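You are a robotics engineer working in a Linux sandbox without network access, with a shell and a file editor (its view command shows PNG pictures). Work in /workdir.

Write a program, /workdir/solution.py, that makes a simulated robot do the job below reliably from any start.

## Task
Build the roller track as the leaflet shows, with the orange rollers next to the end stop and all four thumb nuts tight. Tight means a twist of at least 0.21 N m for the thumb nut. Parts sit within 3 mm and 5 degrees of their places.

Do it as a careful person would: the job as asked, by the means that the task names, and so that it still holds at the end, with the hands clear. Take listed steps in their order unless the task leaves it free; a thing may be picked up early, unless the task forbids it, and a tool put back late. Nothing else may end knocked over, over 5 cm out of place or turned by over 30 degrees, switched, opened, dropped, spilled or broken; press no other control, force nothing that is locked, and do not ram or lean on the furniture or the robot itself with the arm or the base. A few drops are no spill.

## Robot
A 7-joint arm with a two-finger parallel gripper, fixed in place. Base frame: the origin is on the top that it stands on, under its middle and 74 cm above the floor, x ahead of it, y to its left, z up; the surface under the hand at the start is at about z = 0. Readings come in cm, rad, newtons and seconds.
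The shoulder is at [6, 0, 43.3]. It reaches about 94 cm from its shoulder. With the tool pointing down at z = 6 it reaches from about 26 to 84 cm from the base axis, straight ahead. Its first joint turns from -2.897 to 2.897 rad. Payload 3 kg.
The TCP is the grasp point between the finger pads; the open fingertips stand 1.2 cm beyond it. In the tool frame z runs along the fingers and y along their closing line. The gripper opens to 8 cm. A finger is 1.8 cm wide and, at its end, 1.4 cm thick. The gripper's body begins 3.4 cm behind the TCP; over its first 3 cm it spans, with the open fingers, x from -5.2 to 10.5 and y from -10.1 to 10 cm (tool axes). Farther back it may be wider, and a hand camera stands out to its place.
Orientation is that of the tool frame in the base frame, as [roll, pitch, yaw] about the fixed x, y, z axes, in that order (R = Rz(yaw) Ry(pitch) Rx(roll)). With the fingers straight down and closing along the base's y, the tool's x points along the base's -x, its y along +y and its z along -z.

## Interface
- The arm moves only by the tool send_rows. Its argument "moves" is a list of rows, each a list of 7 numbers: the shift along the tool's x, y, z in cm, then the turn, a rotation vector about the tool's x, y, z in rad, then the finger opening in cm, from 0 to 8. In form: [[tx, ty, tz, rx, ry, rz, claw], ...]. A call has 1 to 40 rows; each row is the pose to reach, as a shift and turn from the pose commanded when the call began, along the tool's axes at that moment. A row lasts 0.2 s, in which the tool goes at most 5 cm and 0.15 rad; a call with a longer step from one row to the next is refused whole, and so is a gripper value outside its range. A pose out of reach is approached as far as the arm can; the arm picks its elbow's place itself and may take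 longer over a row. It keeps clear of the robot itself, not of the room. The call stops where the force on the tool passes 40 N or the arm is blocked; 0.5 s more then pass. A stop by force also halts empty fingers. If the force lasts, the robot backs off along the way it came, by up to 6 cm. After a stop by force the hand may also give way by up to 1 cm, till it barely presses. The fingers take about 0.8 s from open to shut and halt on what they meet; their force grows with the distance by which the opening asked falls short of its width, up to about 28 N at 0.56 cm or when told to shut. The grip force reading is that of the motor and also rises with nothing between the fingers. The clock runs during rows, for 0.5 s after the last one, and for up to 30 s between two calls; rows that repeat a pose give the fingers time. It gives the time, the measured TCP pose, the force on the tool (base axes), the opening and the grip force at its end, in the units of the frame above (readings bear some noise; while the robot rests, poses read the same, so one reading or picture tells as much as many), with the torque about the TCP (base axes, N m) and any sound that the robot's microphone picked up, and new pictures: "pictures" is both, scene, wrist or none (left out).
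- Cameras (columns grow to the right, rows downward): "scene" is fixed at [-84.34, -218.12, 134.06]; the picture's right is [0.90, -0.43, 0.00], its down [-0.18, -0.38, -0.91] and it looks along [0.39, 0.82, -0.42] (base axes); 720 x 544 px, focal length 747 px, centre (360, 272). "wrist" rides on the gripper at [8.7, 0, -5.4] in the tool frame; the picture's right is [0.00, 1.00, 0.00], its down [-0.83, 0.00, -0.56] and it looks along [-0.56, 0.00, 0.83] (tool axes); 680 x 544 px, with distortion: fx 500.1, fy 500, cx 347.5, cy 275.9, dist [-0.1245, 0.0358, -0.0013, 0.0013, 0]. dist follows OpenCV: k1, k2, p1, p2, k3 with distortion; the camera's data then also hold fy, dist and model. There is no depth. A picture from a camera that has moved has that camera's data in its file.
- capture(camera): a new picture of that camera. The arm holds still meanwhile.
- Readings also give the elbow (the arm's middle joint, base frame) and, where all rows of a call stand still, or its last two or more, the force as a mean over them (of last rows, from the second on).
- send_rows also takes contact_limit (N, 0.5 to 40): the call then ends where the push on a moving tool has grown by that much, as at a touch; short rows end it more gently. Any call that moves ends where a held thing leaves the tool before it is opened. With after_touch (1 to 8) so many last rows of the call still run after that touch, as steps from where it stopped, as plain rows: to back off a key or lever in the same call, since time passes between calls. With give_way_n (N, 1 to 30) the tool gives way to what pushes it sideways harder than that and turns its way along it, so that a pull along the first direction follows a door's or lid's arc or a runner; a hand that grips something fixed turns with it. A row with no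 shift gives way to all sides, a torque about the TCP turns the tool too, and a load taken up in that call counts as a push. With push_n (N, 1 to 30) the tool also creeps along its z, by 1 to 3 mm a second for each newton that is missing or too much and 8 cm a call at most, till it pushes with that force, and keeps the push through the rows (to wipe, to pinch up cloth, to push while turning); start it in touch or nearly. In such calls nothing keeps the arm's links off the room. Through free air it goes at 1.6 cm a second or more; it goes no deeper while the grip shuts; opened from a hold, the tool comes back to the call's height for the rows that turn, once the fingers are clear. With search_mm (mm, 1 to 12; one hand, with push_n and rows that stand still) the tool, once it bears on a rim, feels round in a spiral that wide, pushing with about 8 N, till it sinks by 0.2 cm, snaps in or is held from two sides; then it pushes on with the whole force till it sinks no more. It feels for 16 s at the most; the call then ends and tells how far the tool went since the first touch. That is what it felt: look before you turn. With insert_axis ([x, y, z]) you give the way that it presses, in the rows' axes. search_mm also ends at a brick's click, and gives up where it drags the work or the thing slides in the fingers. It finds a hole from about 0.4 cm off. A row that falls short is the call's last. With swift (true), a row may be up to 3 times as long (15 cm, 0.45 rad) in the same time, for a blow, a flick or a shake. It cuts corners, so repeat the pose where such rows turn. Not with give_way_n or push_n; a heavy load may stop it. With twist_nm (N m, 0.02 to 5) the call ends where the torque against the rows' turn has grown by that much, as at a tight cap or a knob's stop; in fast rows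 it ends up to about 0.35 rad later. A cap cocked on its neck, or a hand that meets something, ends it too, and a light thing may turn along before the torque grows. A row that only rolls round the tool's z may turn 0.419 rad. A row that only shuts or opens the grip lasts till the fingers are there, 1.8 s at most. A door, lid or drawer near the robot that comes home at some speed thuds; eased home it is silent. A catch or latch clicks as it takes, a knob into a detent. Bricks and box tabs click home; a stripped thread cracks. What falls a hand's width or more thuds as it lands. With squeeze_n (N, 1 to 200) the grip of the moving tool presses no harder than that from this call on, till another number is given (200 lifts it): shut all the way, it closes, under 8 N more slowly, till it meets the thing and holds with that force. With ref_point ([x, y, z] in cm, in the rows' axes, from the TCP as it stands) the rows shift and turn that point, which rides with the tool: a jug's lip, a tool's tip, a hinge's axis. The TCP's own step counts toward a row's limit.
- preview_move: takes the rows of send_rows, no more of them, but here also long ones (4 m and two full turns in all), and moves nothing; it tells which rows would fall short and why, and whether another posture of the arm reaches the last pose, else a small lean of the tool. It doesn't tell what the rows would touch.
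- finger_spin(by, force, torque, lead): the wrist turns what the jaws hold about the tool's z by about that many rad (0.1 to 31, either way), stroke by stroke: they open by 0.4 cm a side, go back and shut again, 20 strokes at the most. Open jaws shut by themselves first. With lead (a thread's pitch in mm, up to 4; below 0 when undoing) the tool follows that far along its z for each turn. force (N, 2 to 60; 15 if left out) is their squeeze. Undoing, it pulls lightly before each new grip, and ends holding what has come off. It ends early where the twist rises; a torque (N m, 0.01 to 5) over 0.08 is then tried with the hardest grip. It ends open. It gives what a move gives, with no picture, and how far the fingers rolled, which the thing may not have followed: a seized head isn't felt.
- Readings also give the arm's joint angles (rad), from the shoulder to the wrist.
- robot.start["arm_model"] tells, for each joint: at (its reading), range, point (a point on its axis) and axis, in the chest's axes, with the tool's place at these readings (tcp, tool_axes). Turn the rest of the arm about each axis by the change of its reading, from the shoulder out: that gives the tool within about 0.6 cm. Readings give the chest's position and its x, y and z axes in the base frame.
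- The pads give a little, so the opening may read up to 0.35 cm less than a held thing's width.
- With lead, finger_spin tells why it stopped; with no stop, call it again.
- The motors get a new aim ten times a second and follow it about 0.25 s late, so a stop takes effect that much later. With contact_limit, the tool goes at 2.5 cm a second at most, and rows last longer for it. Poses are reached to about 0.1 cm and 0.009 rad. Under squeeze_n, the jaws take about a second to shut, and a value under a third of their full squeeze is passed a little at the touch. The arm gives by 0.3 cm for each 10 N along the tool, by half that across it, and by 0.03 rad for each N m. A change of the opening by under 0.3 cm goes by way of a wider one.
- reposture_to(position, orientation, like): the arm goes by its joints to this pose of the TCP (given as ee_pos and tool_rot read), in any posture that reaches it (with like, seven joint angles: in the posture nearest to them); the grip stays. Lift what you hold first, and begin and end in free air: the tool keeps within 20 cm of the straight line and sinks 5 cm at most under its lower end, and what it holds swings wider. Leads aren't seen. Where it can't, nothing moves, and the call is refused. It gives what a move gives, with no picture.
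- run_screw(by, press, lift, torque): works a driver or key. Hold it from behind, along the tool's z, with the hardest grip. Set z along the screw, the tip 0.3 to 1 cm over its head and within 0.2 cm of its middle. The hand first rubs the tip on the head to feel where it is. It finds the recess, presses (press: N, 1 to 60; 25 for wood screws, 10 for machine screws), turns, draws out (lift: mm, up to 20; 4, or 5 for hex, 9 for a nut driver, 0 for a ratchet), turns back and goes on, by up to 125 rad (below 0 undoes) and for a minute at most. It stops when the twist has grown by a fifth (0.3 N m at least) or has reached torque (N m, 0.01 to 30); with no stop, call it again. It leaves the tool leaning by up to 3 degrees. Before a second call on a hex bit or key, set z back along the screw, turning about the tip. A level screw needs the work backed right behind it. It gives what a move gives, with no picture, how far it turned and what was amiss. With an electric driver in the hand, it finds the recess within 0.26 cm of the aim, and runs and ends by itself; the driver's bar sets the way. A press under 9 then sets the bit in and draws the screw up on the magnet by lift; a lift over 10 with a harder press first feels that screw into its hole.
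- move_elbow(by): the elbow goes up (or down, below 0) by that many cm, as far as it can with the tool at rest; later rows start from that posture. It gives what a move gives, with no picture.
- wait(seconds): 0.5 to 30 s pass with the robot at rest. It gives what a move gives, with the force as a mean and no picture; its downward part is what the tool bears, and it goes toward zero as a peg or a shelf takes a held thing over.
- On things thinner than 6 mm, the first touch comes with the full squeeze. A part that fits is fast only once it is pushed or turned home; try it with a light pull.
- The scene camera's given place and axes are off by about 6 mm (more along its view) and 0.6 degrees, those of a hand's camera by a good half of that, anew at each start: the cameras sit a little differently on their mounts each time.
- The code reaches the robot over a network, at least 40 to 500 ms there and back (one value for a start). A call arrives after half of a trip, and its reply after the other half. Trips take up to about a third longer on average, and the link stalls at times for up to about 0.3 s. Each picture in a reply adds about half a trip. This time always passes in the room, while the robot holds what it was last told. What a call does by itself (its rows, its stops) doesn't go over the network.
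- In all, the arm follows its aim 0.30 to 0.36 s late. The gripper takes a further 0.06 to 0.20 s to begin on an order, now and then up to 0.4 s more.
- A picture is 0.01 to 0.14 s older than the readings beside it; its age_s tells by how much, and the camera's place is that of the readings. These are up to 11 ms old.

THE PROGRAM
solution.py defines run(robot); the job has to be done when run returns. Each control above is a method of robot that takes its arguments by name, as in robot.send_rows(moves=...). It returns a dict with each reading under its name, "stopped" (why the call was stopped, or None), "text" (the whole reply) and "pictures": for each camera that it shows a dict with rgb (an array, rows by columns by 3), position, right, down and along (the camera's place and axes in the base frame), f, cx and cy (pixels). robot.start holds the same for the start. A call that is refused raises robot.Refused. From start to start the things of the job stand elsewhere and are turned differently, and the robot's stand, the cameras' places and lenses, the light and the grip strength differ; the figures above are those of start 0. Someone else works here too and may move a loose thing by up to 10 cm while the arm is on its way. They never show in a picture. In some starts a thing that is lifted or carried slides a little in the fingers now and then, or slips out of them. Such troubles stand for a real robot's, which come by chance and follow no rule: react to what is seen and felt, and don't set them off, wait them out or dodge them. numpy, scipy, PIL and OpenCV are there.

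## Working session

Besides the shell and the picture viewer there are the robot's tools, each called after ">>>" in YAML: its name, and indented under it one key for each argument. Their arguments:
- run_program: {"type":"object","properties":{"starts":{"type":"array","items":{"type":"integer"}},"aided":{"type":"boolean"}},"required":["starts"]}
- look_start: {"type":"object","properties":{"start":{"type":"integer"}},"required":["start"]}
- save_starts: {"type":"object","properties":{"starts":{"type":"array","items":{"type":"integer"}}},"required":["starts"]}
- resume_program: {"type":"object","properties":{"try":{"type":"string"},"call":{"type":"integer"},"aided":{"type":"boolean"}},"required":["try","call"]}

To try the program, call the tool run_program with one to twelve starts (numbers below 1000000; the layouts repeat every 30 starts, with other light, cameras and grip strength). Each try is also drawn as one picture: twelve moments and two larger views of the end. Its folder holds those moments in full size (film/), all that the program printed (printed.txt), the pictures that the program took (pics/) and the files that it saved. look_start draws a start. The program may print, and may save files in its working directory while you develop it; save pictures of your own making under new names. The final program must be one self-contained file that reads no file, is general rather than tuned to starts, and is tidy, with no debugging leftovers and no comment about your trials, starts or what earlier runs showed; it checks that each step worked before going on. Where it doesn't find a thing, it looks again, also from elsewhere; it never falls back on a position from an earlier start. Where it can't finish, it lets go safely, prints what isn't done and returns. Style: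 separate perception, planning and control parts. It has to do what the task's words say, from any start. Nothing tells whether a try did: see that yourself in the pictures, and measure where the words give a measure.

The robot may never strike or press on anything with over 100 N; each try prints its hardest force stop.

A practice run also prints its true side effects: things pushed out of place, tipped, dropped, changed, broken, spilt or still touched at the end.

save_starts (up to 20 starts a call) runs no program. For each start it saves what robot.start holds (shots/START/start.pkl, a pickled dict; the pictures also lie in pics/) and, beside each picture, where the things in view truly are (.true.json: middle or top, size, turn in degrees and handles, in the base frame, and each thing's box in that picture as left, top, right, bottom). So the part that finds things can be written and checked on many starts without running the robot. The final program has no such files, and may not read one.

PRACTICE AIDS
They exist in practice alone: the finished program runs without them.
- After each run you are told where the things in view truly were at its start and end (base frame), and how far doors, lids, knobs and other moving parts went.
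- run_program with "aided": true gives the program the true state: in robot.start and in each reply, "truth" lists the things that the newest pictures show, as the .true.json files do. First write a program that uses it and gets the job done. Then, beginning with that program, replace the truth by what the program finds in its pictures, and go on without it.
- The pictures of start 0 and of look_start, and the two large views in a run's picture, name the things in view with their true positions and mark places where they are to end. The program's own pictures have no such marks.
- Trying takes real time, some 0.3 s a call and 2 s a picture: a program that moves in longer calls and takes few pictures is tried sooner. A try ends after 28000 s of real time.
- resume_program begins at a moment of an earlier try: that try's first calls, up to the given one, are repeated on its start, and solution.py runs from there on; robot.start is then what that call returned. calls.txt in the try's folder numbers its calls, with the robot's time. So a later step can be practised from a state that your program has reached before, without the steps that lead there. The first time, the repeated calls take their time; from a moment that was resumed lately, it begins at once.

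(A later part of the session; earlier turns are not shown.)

View /tmp/a.png

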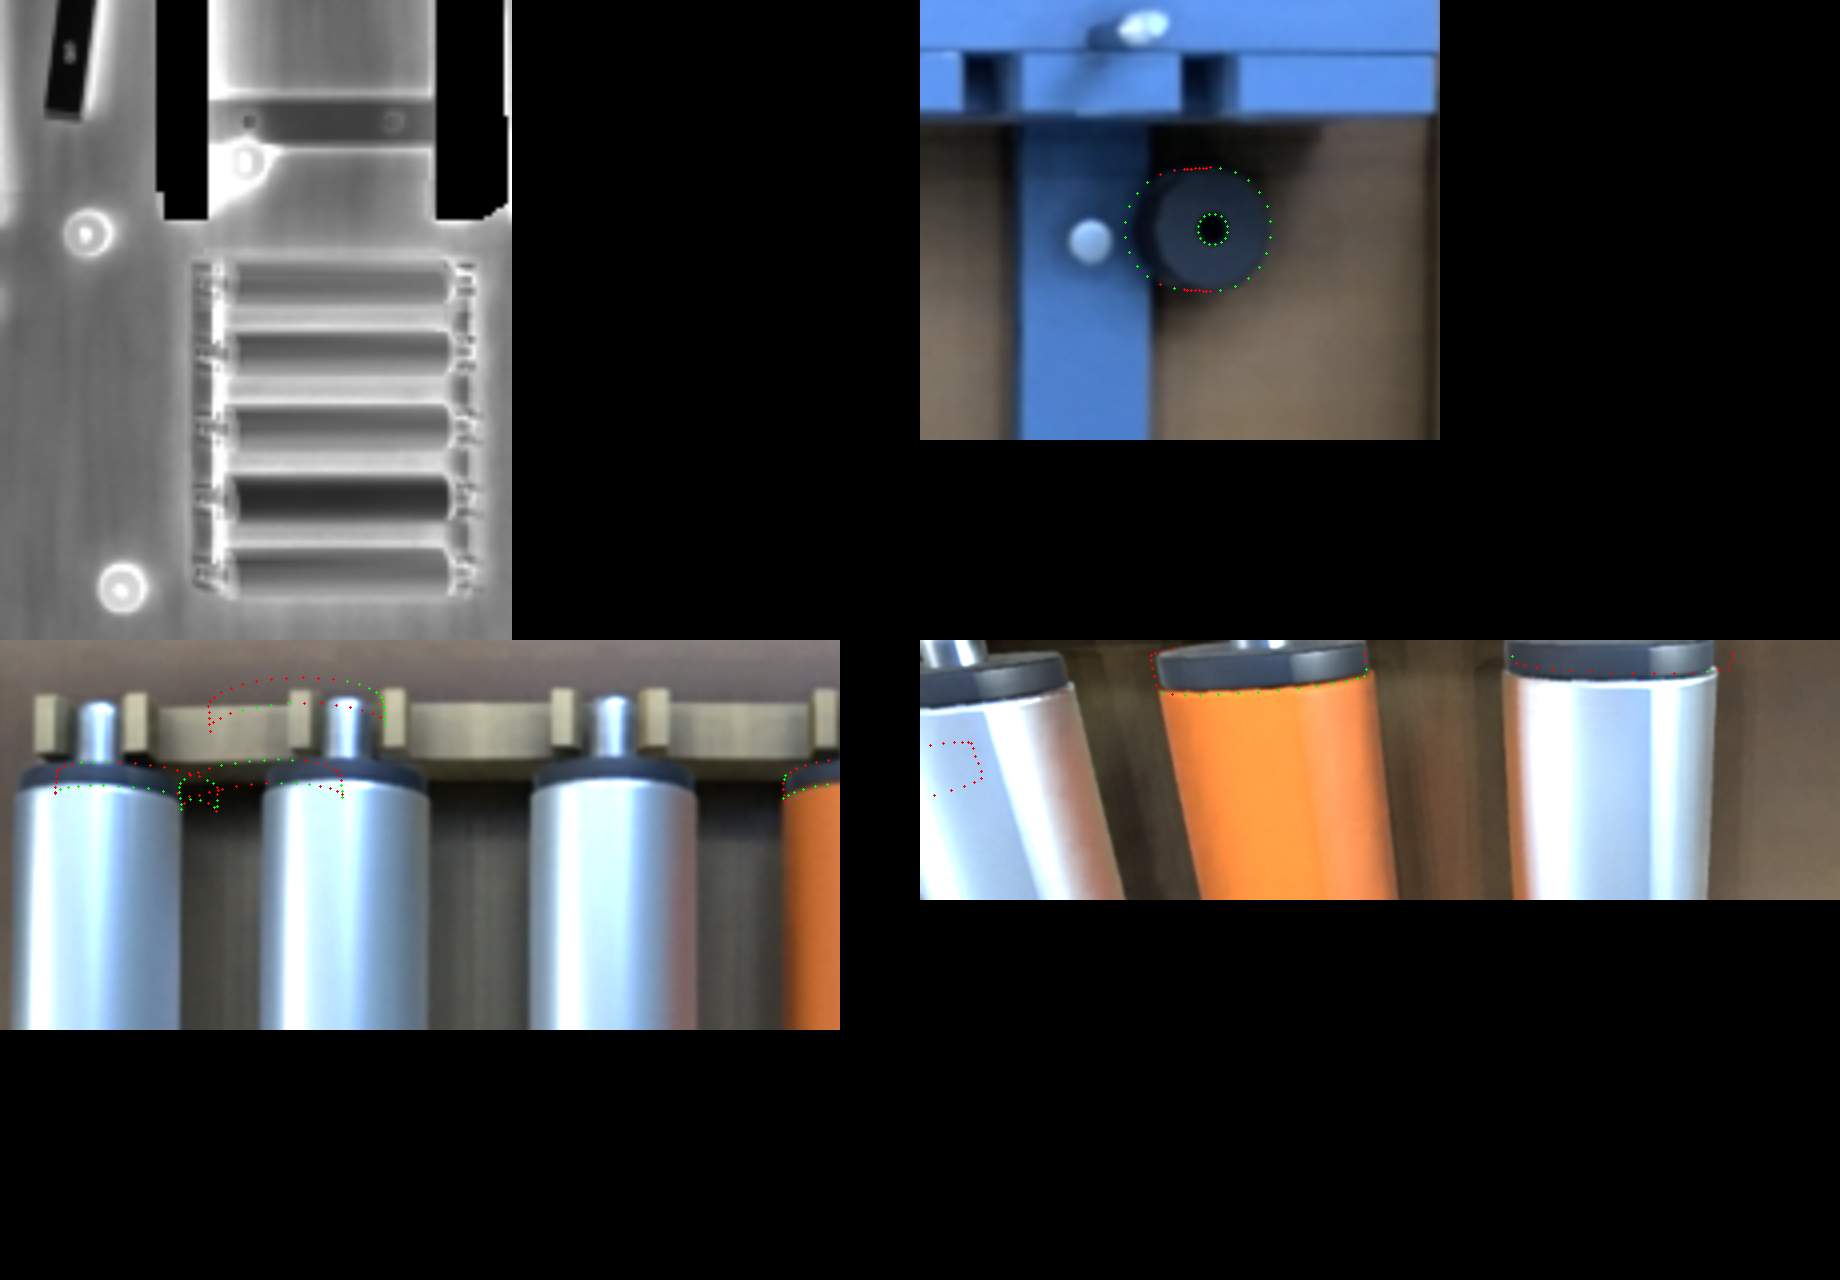

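```bash
cd /workdir; ls; ls src dev; wc -l src/*; cat src/00_head.py src/10_parts.py
```

```text
dev
pics
runs
shots
solution.py
src
start0
dev:
cam.py
data.py
kin.py
lib0.py
lib1.py
lib2.py
meas.py
mont.py
survey_run.py

src:
00_head.py
10_parts.py
20_view.py
25_find.py
30_kin.py
  110 src/00_head.py
  170 src/10_parts.py
  219 src/20_view.py
  115 src/25_find.py
   92 src/30_kin.py
  706 total
"""Builds the roller track shown on the leaflet.

Order of work: seven steel rollers, two orange rollers, the end stop, the two
guide bars, the four thumb nuts.

Lengths are in cm, angles in rad, poses are 4 x 4 matrices. Once the blue frame
is found, all poses are given in track coordinates: the origin is on the table
under the frame's middle, x runs across the track away from the robot, y along
the track and z up.
"""
import itertools
from dataclasses import dataclass, field

import cv2
import numpy as np
from scipy import ndimage
from scipy.spatial.transform import Rotation


class Trouble(Exception):
    """A step did not work out."""


# =============================================================================
# Geometry
# =============================================================================

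def turn(x=0.0, y=0.0, z=0.0):
    """The pose that turns by this rotation vector."""
    pose = np.eye(4)
    pose[:3, :3] = cv2.Rodrigues(np.array([x, y, z], float))[0]
    return pose


def shift(x=0.0, y=0.0, z=0.0):
    pose = np.eye(4)
    pose[:3, 3] = x, y, z
    return pose


def nudge(step):
    """The pose of six numbers: a shift, then a rotation vector."""
    return shift(*step[:3]) @ turn(*step[3:])


def inverse(pose):
    result = np.eye(4)
    result[:3, :3] = pose[:3, :3].T
    result[:3, 3] = -pose[:3, :3].T @ pose[:3, 3]
    return result


def apply(pose, points):
    return np.asarray(points, float) @ pose[:3, :3].T + pose[:3, 3]


def step_between(first, second):
    """Shift and rotation vector from one pose to another, in the first one's axes."""
    relative = inverse(first) @ second
    return np.r_[relative[:3, 3], Rotation.from_matrix(relative[:3, :3]).as_rotvec()]


def distance(first, second):
    return float(np.linalg.norm(first[:3, 3] - second[:3, 3]))


def heading(pose):
    """Direction of a pose's x axis, seen from above."""
    return float(np.arctan2(pose[1, 0], pose[0, 0]))


def level(x, y, z, yaw=0.0):
    return shift(x, y, z) @ turn(z=yaw)


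def pointing_down(x, y, z, yaw):
    """Tool pose with the fingers down and the camera on the side given by yaw."""
    return level(x, y, z, yaw) @ turn(x=np.pi)


def raised(pose, height):
    return shift(z=height) @ pose


def straight_path(first, second, stride=1.5, swing=0.08):
    """Poses along the straight way between two poses, the last one included."""
    step = step_between(first, second)
    count = int(np.ceil(max(np.linalg.norm(step[:3]) / stride, np.linalg.norm(step[3:]) / swing, 1)))
    return [first @ nudge(step * k / count) for k in range(1, count + 1)]


def box(centre, size, rounding=0.0):
    """A box as (pose, half sizes of its core, radius of its rounding)."""
    return shift(*centre), np.array(size, float) / 2 - rounding, rounding


def span(xs, ys, zs, rounding=0.0):
    """A box given by its extent along each axis."""
    extents = np.array([xs, ys, zs], float)
    return box(extents.mean(1), np.abs(extents[:, 1] - extents[:, 0]), rounding)


def placed(pose, boxes):
    return [(pose @ own, half, rounding) for own, half, rounding in boxes]


def corners(solid):
    pose, half, rounding = solid
    return apply(pose, np.array(list(itertools.product((-1, 1), repeat=3))) * (half + rounding))


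# =============================================================================
# The parts: their sizes, their outlines and the room they take
# =============================================================================

CUES = ("blue", "yellow", "red", "orange", "steel", "black", "light")

RAIL_LENGTH, RAIL_INNER, RAIL_OUTER, RAIL_TOP = 47.0, 7.2, 9.8, 5.0
NOTCHES = 4.6 * np.arange(-4, 5)
ROLLER_SEAT = 4.25
SLOT, SLOT_FLOOR = 21.7, 2.0
STUD_ACROSS, STUD_ALONG, STUD_TOP = 8.7, 16.1, 7.8
ROLLER_RADIUS, ROLLER_BODY, ROLLER_CAPS, ROLLER_LENGTH = 1.4, 13.2, 14.0, 16.6
CAP_RADIUS = 1.36
STOP_SIZE = (16.6, 0.6, 7.5)
BAR_SIZE = (40.0, 2.2, 1.8)
NUT_RADIUS, NUT_HEIGHT, THREAD_PITCH = 1.4, 1.6, 0.1
LEAFLET_WIDTH, LEAFLET_HEIGHT, LEAFLET_RUN, LEAFLET_DEPTH = 42.0, 26.5, 13.4, 19.3

UP = np.array([0.0, 0.0, 1.0])
NOTHING = np.zeros(3)


def edge(start, end, outward, faces, cue, spacing):
    """Samples along an edge; they show where just one of the two faces is in sight.

    Each sample is a row: point, tangent, outward direction, the faces' normals, cue.
    """
    length = np.linalg.norm(end - start)
    count = max(1, round(length / spacing))
    return [[*(start + (end - start) * (k + 0.5) / count), *((end - start) / length),
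             *outward, *faces[0], *faces[1], CUES.index(cue)] for k in range(count)]


def polygon_sides(points, height):
    """Start, end and outward normal of each side of a counter-clockwise polygon."""
    points = np.c_[points, np.full(len(points), height)]
    for start, end in zip(points, np.roll(points, -1, 0)):
        normal = np.cross(end - start, UP)
        yield start, end, normal / np.linalg.norm(normal)


def prism_outline(points, low, high, cue, spacing, bottom=True):
    sides = list(polygon_sides(points, low))
    rise, rows = UP * (high - low), []
    for (start, end, normal), (_, _, before) in zip(sides, sides[-1:] + sides):
        rows += edge(start + rise, end + rise, normal + UP, (normal, UP), cue, spacing)
        rows += edge(start, start + rise, normal + before, (normal, before), cue, spacing / 2)
        if bottom:
            rows += edge(start, end, normal - UP, (normal, -UP), cue, spacing)
    return np.array(rows)


def rim_outline(points, height, cue, spacing, hole=False):
    """The border of an upward face, or of a hole in it."""
    return np.array([row for start, end, normal in polygon_sides(points, height)
                     for row in edge(start, end, -normal if hole else normal, (UP, NOTHING), cue, spacing)])


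def moved_outline(pose, outline):
    result = outline.copy()
    result[:, :15] = (outline[:, :15].reshape(-1, 3) @ pose[:3, :3].T).reshape(-1, 15)
    result[:, :3] += pose[:3, 3]
    return result


def circle(radius, count=24, x=0.0):
    angles = 2 * np.pi * np.arange(count) / count
    return np.c_[x + radius * np.cos(angles), radius * np.sin(angles)]


def rectangle(length, width):
    return np.array([[1, -1], [1, 1], [-1, 1], [-1, -1]]) * [length / 2, width / 2]


def box_outline(solid, cue, spacing):
    pose, half, _ = solid
    return moved_outline(pose, prism_outline(rectangle(*(2 * half[:2])), -half[2], half[2], cue, spacing))


@dataclass(frozen=True, eq=False)
class Kind:
    """A kind of part. Its own x axis is its long one, its origin its middle."""
    name: str
    cue: str
    outline: np.ndarray
    solids: list
    width: float = 0.0


@dataclass(eq=False)
class Thing:
    kind: Kind
    pose: np.ndarray
    support: float = 1.0

    @property
    def solids(self):
        return placed(self.pose, self.kind.solids)

    @property
    def place(self):
        return self.pose[:3, 3]


def frame_kind():
    def rails(top):
        return [span((side * RAIL_INNER, side * RAIL_OUTER), (-RAIL_LENGTH / 2, RAIL_LENGTH / 2), (0, top))
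                for side in (-1, 1)]

    bevel = 0.08
    ties = [span((-RAIL_INNER, RAIL_INNER), (side * 16, side * 19), (0, 0.55)) for side in (-1, 1)]
    outline = np.vstack([box_outline(solid, "blue", 0.7) for solid in rails(RAIL_TOP - bevel) + ties])
    return Kind("frame", "blue", outline, rails(RAIL_TOP) + ties)


def roller_kind(name, cue):
    """The black end caps make the outline: the mirroring flanks of the body are too vague."""
    cap = prism_outline(circle(CAP_RADIUS, 36), ROLLER_BODY / 2, ROLLER_CAPS / 2, "black", 0.2, bottom=False)
    seam = [row for start, end, normal in polygon_sides(circle(ROLLER_RADIUS, 36), ROLLER_BODY / 2)
            for row in edge(start, end, -UP, (normal, NOTHING), "black", 0.25)]
    outline = [moved_outline(turn(y=side * np.pi / 2), np.vstack([cap, seam])) for side in (-1, 1)]
    solids = [box(NOTHING, (ROLLER_CAPS + 1.0, 2 * ROLLER_RADIUS, 2 * ROLLER_RADIUS), 1.0),
              box(NOTHING, (ROLLER_LENGTH, 0.8, 0.8), 0.3)]
    return Kind(name, cue, np.vstack(outline), solids, 2 * ROLLER_RADIUS)


def bar_kind():
    solid = box(NOTHING, BAR_SIZE)
    holes = [rim_outline(circle(0.42, 20, side * STUD_ALONG), BAR_SIZE[2] / 2, "light", 1.0, hole=True)
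             for side in (-1, 1)]
    return Kind("guide bar", "yellow", np.vstack([box_outline(solid, "yellow", 0.4), *holes]), [solid], BAR_SIZE[1])


def nut_kind():
    outline = [prism_outline(circle(NUT_RADIUS - 0.02), -NUT_HEIGHT / 2, NUT_HEIGHT / 2, "black", 0.4),
               rim_outline(circle(0.35, 16), NUT_HEIGHT / 2, "light", 1.0, hole=True)]
    solid = box(NOTHING, (2 * NUT_RADIUS, 2 * NUT_RADIUS, NUT_HEIGHT), 0.7)
    return Kind("thumb nut", "black", np.vstack(outline), [solid], 2 * NUT_RADIUS - 0.1)


def leaflet_kind():
    """The leaflet's origin is the middle of its front foot; its face leans back along x."""
    slant = np.hypot(LEAFLET_HEIGHT, LEAFLET_RUN)
    face = shift(LEAFLET_RUN / 2, 0, LEAFLET_HEIGHT / 2) @ turn(y=-np.arctan2(LEAFLET_HEIGHT, LEAFLET_RUN))
    outline = moved_outline(face, rim_outline(rectangle(slant, LEAFLET_WIDTH), 0.0, "steel", 0.7))
    solids = [*placed(face, [span((-slant / 2, slant / 2), (-LEAFLET_WIDTH / 2, LEAFLET_WIDTH / 2), (-4, 0))]),
              span((LEAFLET_RUN, LEAFLET_DEPTH), (-LEAFLET_WIDTH / 2, LEAFLET_WIDTH / 2), (0, LEAFLET_HEIGHT - 2))]
    return Kind("leaflet", "steel", outline, solids)


FRAME, BAR, NUT, LEAFLET = frame_kind(), bar_kind(), nut_kind(), leaflet_kind()
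STEEL_ROLLER, ORANGE_ROLLER = roller_kind("steel roller", "steel"), roller_kind("orange roller", "orange")
STOP = Kind("end stop", "red", box_outline(box(NOTHING, STOP_SIZE), "red", 0.3), [box(NOTHING, STOP_SIZE)], STOP_SIZE[1])

# The robot's own shape: the stand in base axes, the hand in tool axes.
STAND = [span((-30, 14.7), (-13, 21.6), (7, 10)), box((0, 0, 0), (22, 22, 28), 10.0),
         span((-10, 13.5), (-8.5, 8.5), (10, 25), 4.0)]
PALM = [span((-2.0, 2.0), (-10.15, 10.15), (-3.4, -12.6)), span((-2.5, 2.5), (-10.15, 10.15), (-4.2, -12.6)),
        span((-3.2, 3.2), (-10.15, 10.15), (-6.0, -12.6)), span((-5.2, 0), (-2.6, 2.6), (-4.4, -9.0)),
        span((3, 10.6), (-2.0, 2.0), (-5.0, -10.5)), span((-4.6, 4.6), (-4.6, 4.6), (-9, -19), 2.0)]
FINGERTIP = 1.2


def fingers(opening):
    return [solid for side in (-1, 1) for solid in (
        span((-0.9, 0.9), (side * opening / 2, side * (opening / 2 + 1.4)), (-0.7, FINGERTIP), 0.1),
        span((-1.0, 1.0), (side * (opening / 2 + 0.3), side * (opening / 2 + 1.9)), (-1.6, -0.7), 0.4),
        span((-1.05, 1.05), (side * opening / 2, side * (opening / 2 + 2.7)), (-3.4, -1.5), 0.4))]
```

```bash
cd /workdir; cat src/20_view.py src/25_find.py
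```

```text
# =============================================================================
# Perception: pictures and the fitting of outlines to them
# =============================================================================

def camera_pose(picture):
    pose = shift(*picture["position"])
    axes = np.array([picture["right"], picture["down"], picture["along"]]).T
    pose[:3, :3] = Rotation.from_matrix(axes).as_matrix()
    return pose


def sample(image, pixels):
    pixels = np.clip(pixels, -1e4, 1e4).astype(np.float32)
    return cv2.remap(image, pixels[..., 0], pixels[..., 1], cv2.INTER_LINEAR, borderMode=cv2.BORDER_REPLICATE)


def hidden(eye, points, solids, margin=0.0):
    """Which points lie behind one of the boxes, as seen from the eye."""
    result = np.zeros(points.shape[:-1], bool)
    for pose, half, rounding in solids:
        size = half + 0.7 * rounding + margin
        start = (eye - pose[:3, 3]) @ pose[:3, :3]
        rays = (points - eye) @ pose[:3, :3] + 1e-9
        first, second = (-size - start) / rays, (size - start) / rays
        enter, leave = np.minimum(first, second).max(-1), np.maximum(first, second).min(-1)
        result |= (enter < leave) & (enter < 1) & (leave > 0)
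    return result


@dataclass
class Calibration:
    """Where the robot stands, and how its hand camera is off in place and colour."""
    base: np.ndarray = field(default_factory=lambda: np.eye(4))
    camera: np.ndarray = field(default_factory=lambda: np.eye(4))
    tool_offset: np.ndarray = field(default_factory=lambda: np.zeros(3))
    cast: np.ndarray = field(default_factory=lambda: np.zeros(2))


class View:
    """A picture of the hand camera, with the reading of the tool that goes with it."""

    def __init__(self, picture, reading, opening, calibration):
        self.rgb = cv2.GaussianBlur(picture["rgb"].astype(np.float32), (0, 0), 0.7)
        self.told, self.reading, self.opening = camera_pose(picture), reading, opening
        self.calibration = calibration
        self.focal = np.array([picture["f"], picture.get("fy", picture["f"])])
        self.centre = np.array([picture["cx"], picture["cy"]])
        self.distortion = np.array(picture.get("dist", np.zeros(5)))
        self._cues = {}

    @property
    def pose(self):
        return self.calibration.base @ self.told @ self.calibration.camera

    @property
    def tool(self):
        return self.calibration.base @ shift(*self.calibration.tool_offset) @ self.reading

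    @property
    def eye(self):
        return self.pose[:3, 3]

    def project(self, points, pose=None):
        """Pixels of points; those far out of sight land far outside the picture."""
        local = apply(inverse(self.pose if pose is None else pose), points)
        x, y = np.moveaxis(local[..., :2] / np.maximum(local[..., 2:], 1e-3), -1, 0)
        k1, k2, p1, p2, k3 = self.distortion
        square = np.minimum(x * x + y * y, 1.5)
        gain = 1 + square * (k1 + square * (k2 + square * k3))
        x, y = (x * gain + 2 * p1 * x * y + p2 * (square + 2 * x * x),
                y * gain + 2 * p2 * x * y + p1 * (square + 2 * y * y))
        return np.stack([x, y], -1) * self.focal + self.centre

    def shows(self, points, blockers=(), border=4):
        pixels = self.project(points)
        inside = ((pixels > border) & (pixels < np.array(self.rgb.shape[1::-1]) - 1 - border)).all(-1)
        inside[inside] = ~hidden(self.eye, points[inside], [*placed(self.tool, fingers(self.opening)), *blockers], 0.12)
        return inside

    def chroma(self):
        """The logarithms of red over green and of green over blue."""
        logs = np.log(cv2.GaussianBlur(self.rgb, (0, 0), 0.8) + 2)
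        return logs[..., :2] - logs[..., 1:]

    def cue(self, name):
        """A picture that is high where things have this colour; 0.3 is a clear contrast."""
        key = (name, *self.calibration.cast)
        if key not in self._cues:
            rg, gb = np.moveaxis(self.chroma() - self.calibration.cast.astype(np.float32), -1, 0)
            light = np.log(self.rgb.max(-1) + 2)
            tint = np.minimum(np.abs(rg + gb + 0.2), 0.8)
            self._cues[key] = {
                "blue": lambda: np.clip(-rg - gb, 0.0, 0.7),
                "yellow": lambda: np.clip(gb - np.abs(rg), 0.0, 0.9),
                "red": lambda: np.clip(rg - np.abs(gb), 0.1, 1.0),
                "orange": lambda: np.clip(np.minimum(rg, gb), 0.2, 0.7) * 2,
                "steel": lambda: 0.6 * light - tint,
                "black": lambda: -light - 0.8 * tint,
                "light": lambda: light,
            }[name]()
        return self._cues[key]

    def edges(self, outline, pose, reach, blockers):
        """Looks across a part's outline for the edges that belong to it.

        Returns the outline's samples that are in sight, their normals in the picture,
        the pixels found, and whether there was an edge.
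        """
        rows = moved_outline(pose, outline)
        sight = self.eye - rows[:, :3]
        sight /= np.linalg.norm(sight, axis=1, keepdims=True)
        facing = [np.sum(rows[:, k:k + 3] * sight, 1) for k in (9, 12)]
        keep = np.where(rows[:, 12:15].any(1), (facing[0] > 0) != (facing[1] > 0), facing[0] > 0.2)
        keep[keep] = self.shows(rows[keep, :3] + 0.4 * sight[keep], blockers)
        rows = rows[keep]
        if not len(rows):
            return rows, np.zeros((0, 2)), np.zeros((0, 2)), np.zeros(0, bool)
        pixels = self.project(rows[:, :3])
        normals = (self.project(rows[:, :3] + 0.01 * rows[:, 3:6]) - pixels)[:, ::-1] * [1, -1]
        normals *= np.sign(np.sum(normals * (self.project(rows[:, :3] + 0.01 * rows[:, 6:9]) - pixels), 1))[:, None]
        normals /= np.linalg.norm(normals, axis=1, keepdims=True) + 1e-12
        lines = pixels[:, None] + np.arange(-reach - 3, reach + 4)[:, None] * normals[:, None]
        profiles = np.zeros(lines.shape[:2])
        for index in np.unique(rows[:, 15]):
            chosen = rows[:, 15] == index
            profiles[chosen] = sample(self.cue(CUES[int(index)]), lines[chosen])
        drops = ndimage.correlate1d(profiles, np.array([1, 1, 1, 0, -1, -1, -1]) / 3, axis=1)[:, 3:-3]
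        offsets = np.arange(-reach, reach + 1)
        best = np.argmax(drops * (1 - 0.4 * np.abs(offsets) / reach), 1)
        found = drops[np.arange(len(best)), best] > 0.13
        pixels = pixels + offsets[best, None] * normals
        return outline[keep], normals, pixels + self._half_way(pixels, normals)[:, None] * normals, found

    def _half_way(self, pixels, normals):
        """How far along the normals the colour is half way between inside and outside."""
        colours = sample(self.rgb, pixels[:, None] + np.arange(-3, 4)[:, None] * normals[:, None])
        contrast = colours[:, :1] - colours[:, -1:]
        shares = np.sum((colours - colours[:, -1:]) * contrast, 2) / (np.sum(contrast ** 2, 2) + 1e-6)
        return np.clip(shares, 0, 1).sum(1) - 3.5


def fit(kind, pose, views, leeway, reach=12, blockers=(), camera_leeway=None):
    """Fits a part's outline to the views, starting from a rough pose.

    leeway tells how far the pose may be off along and about the part's own axes;
    with camera_leeway the camera's place on its mount is corrected as well.
    The result's support is the share of the outline that lies on an edge; holes count half.
    """
    scales = np.r_[leeway, np.zeros(6) if camera_leeway is None else camera_leeway]
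    free = np.flatnonzero(scales)
    calibration, values = views[0].calibration, np.zeros(12)
    mount = calibration.camera

    def misses(trial):
        part, camera = pose @ nudge(trial[:6]), mount @ nudge(trial[6:])
        return np.concatenate([
            np.sum((view.project(apply(part, rows[:, :3]), calibration.base @ view.told @ camera) - pixels) * normals, 1)
            for view, (rows, normals, pixels, _) in zip(views, matches)])

    for window in (reach, reach, (reach + 3) // 2, (reach + 8) // 4, 3, 3):
        matches = [view.edges(kind.outline, pose @ nudge(values[:6]), window, blockers) for view in views]
        found = np.concatenate([match[3] for match in matches])
        if found.sum() < 8:
            return Thing(kind, pose, 0.0)
        errors = misses(values)
        slopes = np.array([(misses(values + 1e-4 * np.eye(12)[k]) - errors) / 1e-4 for k in free]).T * scales[free]
        step = np.zeros(len(free))
        for tolerance in np.geomspace(window, max(0.6, window / 6), 5):
            weights = found / (1 + ((errors + slopes @ step) / tolerance) ** 2) ** 2 / 2
            step = -np.linalg.solve(slopes.T @ (slopes * weights[:, None]) + np.eye(len(free)),
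                                    slopes.T @ (weights * errors) + values[free] / scales[free])
        values[free] += step * scales[free]
        calibration.camera = mount @ nudge(values[6:])
    hits = found & (np.abs(misses(values)) < 1.8)
    cues = np.concatenate([match[0][:, 15] for match in matches])
    return Thing(kind, pose @ nudge(values[:6]), float(np.mean([hits[cues == cue].mean() for cue in np.unique(cues)])))


class Plan:
    """The views of a level surface, merged into a map."""

    def __init__(self, views, xs, ys, height, cell=0.3, blockers=(), sharpness=4):
        self.origin, self.cell, self.height = np.array([xs[0], ys[0]]), cell, height
        x, y = np.meshgrid(np.arange(*xs, cell), np.arange(*ys, cell))
        points = np.dstack([x, y, np.full_like(x, height)])
        self.layers = []
        for view in views:
            steepness = (view.eye[2] - height) / np.linalg.norm(view.eye - points, axis=2)
            self.layers.append((view, view.project(points), view.shows(points, blockers) * steepness ** sharpness))
        self.seen = sum(weight for _, _, weight in self.layers) > 0

    def image(self, cue):
        total = sum(sample(view.cue(cue), pixels) * weight for view, pixels, weight in self.layers)
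        return (total / (sum(weight for _, _, weight in self.layers) + 1e-12)).astype(np.float32)

    def search(self, cue, shape, radius, yaws, contrast, count):
        """Level poses where a shape stands out from what lies round it, the clearest first.

        shape(x, y) gives a mask of the part and masks of its surroundings.
        """
        image, seen = self.image(cue), self.seen.astype(np.float32)
        steps = np.arange(-int(radius / self.cell), int(radius / self.cell) + 1) * self.cell
        x, y = np.meshgrid(steps, steps)
        best, best_yaw = np.full(image.shape, -1.0), np.zeros(image.shape)
        for yaw in yaws:
            means, shares = [], []
            for mask in shape(x * np.cos(yaw) + y * np.sin(yaw), y * np.cos(yaw) - x * np.sin(yaw)):
                kernel = (mask / mask.sum()).astype(np.float32)
                shares.append(cv2.filter2D(seen, -1, kernel, borderType=cv2.BORDER_CONSTANT))
                means.append(cv2.filter2D(image, -1, kernel, borderType=cv2.BORDER_CONSTANT) / (shares[-1] + 1e-4))
            around = np.where(np.array(shares[1:]) > 0.2, means[1:], means[0])
            score = (means[0] - (around.max(0) + around.mean(0)) / 2) * np.clip(shares[0] * 2 - 0.6, 0, 1)
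            best_yaw[score > best] = yaw
            best = np.maximum(best, score)
        peaks = np.argwhere((best == ndimage.maximum_filter(best, int(2.0 / self.cell) | 1)) & (best > contrast))
        peaks = sorted(peaks, key=lambda peak: -best[tuple(peak)])[:count]
        return [level(*(self.origin + peak[::-1] * self.cell), self.height, best_yaw[tuple(peak)]) for peak in peaks]


# =============================================================================
# Perception: finding the frame and the parts
# =============================================================================

FRAME_CHROMA = np.array([-0.36, -0.34])
ON_TABLE = (1.0, 1.0, 0.05, 0.0, 0.0, 0.1)
CAMERA_LEEWAY = (0.4, 0.4, 0.4, 0.008, 0.008, 0.008)
TABLE_X, TABLE_Y = (-46.0, 22.0), (-58.0, 64.0)


def frame_shape(x, y):
    x, y = np.abs(x), np.abs(y)
    rails = (x > RAIL_INNER) & (x < RAIL_OUTER) & (y < RAIL_LENGTH / 2)
    return [rails | ((x < 7) & (y > 16) & (y < 19)), ((x < 5.5) & (y < 14)) | ((x > 11.5) & (x < 13) & (y < 24)),
            (x > 6) & (x < 11) & (y > 24.5) & (y < 27)]


def strip_shape(length, width, flanks, ends):
    """A strip, the two bands beside it and the two patches past its ends."""
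    def shape(x, y):
        beside = [(np.abs(x) < length / 2) & (side * y > flanks[0]) & (side * y < flanks[1]) for side in (-1, 1)]
        beyond = [(np.abs(y) < width / 2) & (side * x > ends[0]) & (side * x < ends[1]) for side in (-1, 1)]
        return [(np.abs(x) < length / 2) & (np.abs(y) < width / 2), *beside, *beyond]
    return shape


def nut_shape(x, y):
    radius = np.hypot(x, y)
    ring = (radius > 1.9) & (radius < 2.5)
    return [radius < 1.1, *[ring & (way > 1.3) for way in (x, -x, y, -y)]]


def half_turn(step):
    return np.radians(np.arange(-90, 90, step))


def spot_frame(views):
    """The rough pose of the frame in the views' coordinates, or None."""
    plan = Plan(views, (-10, 85), (-75, 75), 3.0, cell=0.5)
    for pose in plan.search("blue", frame_shape, 29, half_turn(3), 0.15, 3):
        yaw = heading(pose) + (np.pi if pose[:2, 0] @ pose[:2, 3] < 0 else 0.0)
        frame = fit(FRAME, level(*pose[:2, 3], 0.0, yaw), views, (1, 1, 0, 0, 0, 0.05), 16)
        if frame.support > 0.25:
            return frame.pose
    return None


def calibrate(views):
    """Moves the origin onto the frame, and corrects the camera's mount and colours by it."""
    calibration = views[0].calibration
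    tops = np.array([[side * 9.2, y, RAIL_TOP] for side in (-1, 1) for y in np.linspace(-14, 14, 15)])
    chromas = [sample(view.chroma(), view.project(tops)[None])[0, view.shows(tops)] for view in views]
    calibration.cast = np.median(np.vstack(chromas), 0) - FRAME_CHROMA
    frame = Thing(FRAME, np.eye(4))
    for reach in (24, 5):
        frame = fit(FRAME, frame.pose, views, (1, 1, 0.1, 0, 0, 0.02), reach, camera_leeway=CAMERA_LEEWAY)
    calibration.base = inverse(frame.pose) @ calibration.base

    # The camera's reported place is the tool's reading plus the mount plus a small fixed offset.
    slopes = np.vstack([np.hstack([view.reading[:3, :3], np.eye(3)]) for view in views] + [0.3 * np.eye(6)[3:]])
    gaps = np.concatenate([view.told[:3, 3] - view.reading[:3, 3] for view in views] + [NOTHING])
    calibration.tool_offset = np.linalg.lstsq(slopes, gaps, rcond=None)[0][3:]
    return frame.support


def slot_end(views):
    """The end of the frame (-1 or 1 along y) that has the deep slot for the stop."""
    def darkness(end):
        across = [[side * 7.8, end * (SLOT + step), RAIL_TOP] for side in (-1, 1) for step in (-1.0, 0.0, 1.0)]
        points = np.array(across).reshape(2, 3, 3)
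        lights = np.vstack([sample(view.cue("light"), view.project(points))[view.shows(points).all(1)] for view in views])
        return np.mean(lights @ [0.5, -1.0, 0.5]) if len(lights) else 0.0
    return max((-1, 1), key=darkness)


def distinct(things, apart):
    """The best supported things, without those found twice."""
    result = []
    for thing in sorted(things, key=lambda thing: -thing.support):
        if all(np.linalg.norm(thing.place - other.place) > apart for other in result):
            result.append(thing)
    return result


def find_nuts(views, blockers, xs=TABLE_X, ys=TABLE_Y):
    plan = Plan(views, xs, ys, 1.0, 0.25, blockers)
    spots = plan.search("black", nut_shape, 2.6, [0.0], 0.15, 50)
    nuts = [fit(NUT, level(*spot[:2, 3], NUT_HEIGHT / 2), views, (0.5, 0.5, 0.05, 0, 0, 0), 8, blockers) for spot in spots]
    return distinct([nut for nut in nuts if nut.support > 0.0], 2.0)


def find_bars(views, blockers, xs=TABLE_X, ys=TABLE_Y):
    plan = Plan(views, xs, ys, 1.3, 0.4, blockers)
    spots = plan.search("yellow", strip_shape(39, 1.6, (1.9, 2.8), (20.7, 22.5)), 23, half_turn(2), 0.2, 6)
    bars = [fit(BAR, level(*spot[:2, 3], BAR_SIZE[2] / 2, heading(spot)), views, ON_TABLE, 14, blockers) for spot in spots]
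    return distinct([bar for bar in bars if bar.support > 0.0], 1.8)


def find_stops(views, blockers, xs=TABLE_X, ys=TABLE_Y):
    plan = Plan(views, xs, ys, 5.5, 0.4, blockers)
    spots = plan.search("red", strip_shape(15, 1.0, (4.5, 5.5), (10, 12)), 13, half_turn(4), 0.15, 3)
    stops = [fit(STOP, level(*spot[:2, 3], 4.4, heading(spot)), views, (1, 1, 0.5, 0.03, 0.01, 0.1), 20, blockers)
             for spot in spots]
    return distinct([stop for stop in stops if stop.support > 0.0], 3.0)


def find_rollers(views, blockers, xs=TABLE_X, ys=TABLE_Y):
    plan = Plan(views, xs, ys, 3.0, 0.25, blockers, sharpness=16)
    rollers = []
    for kind in (STEEL_ROLLER, ORANGE_ROLLER):
        for spot in plan.search(kind.cue, strip_shape(12, 1.4, (1.7, 2.4), (7.3, 8)), 8.2, half_turn(5), 0.15, 12):
            rollers.append(fit(kind, spot, views, (0.5, 0.5, 1.5, 0, 0.02, 0.05), 8, blockers))
    return distinct([roller for roller in rollers if roller.support > 0.0], 2.2)
```

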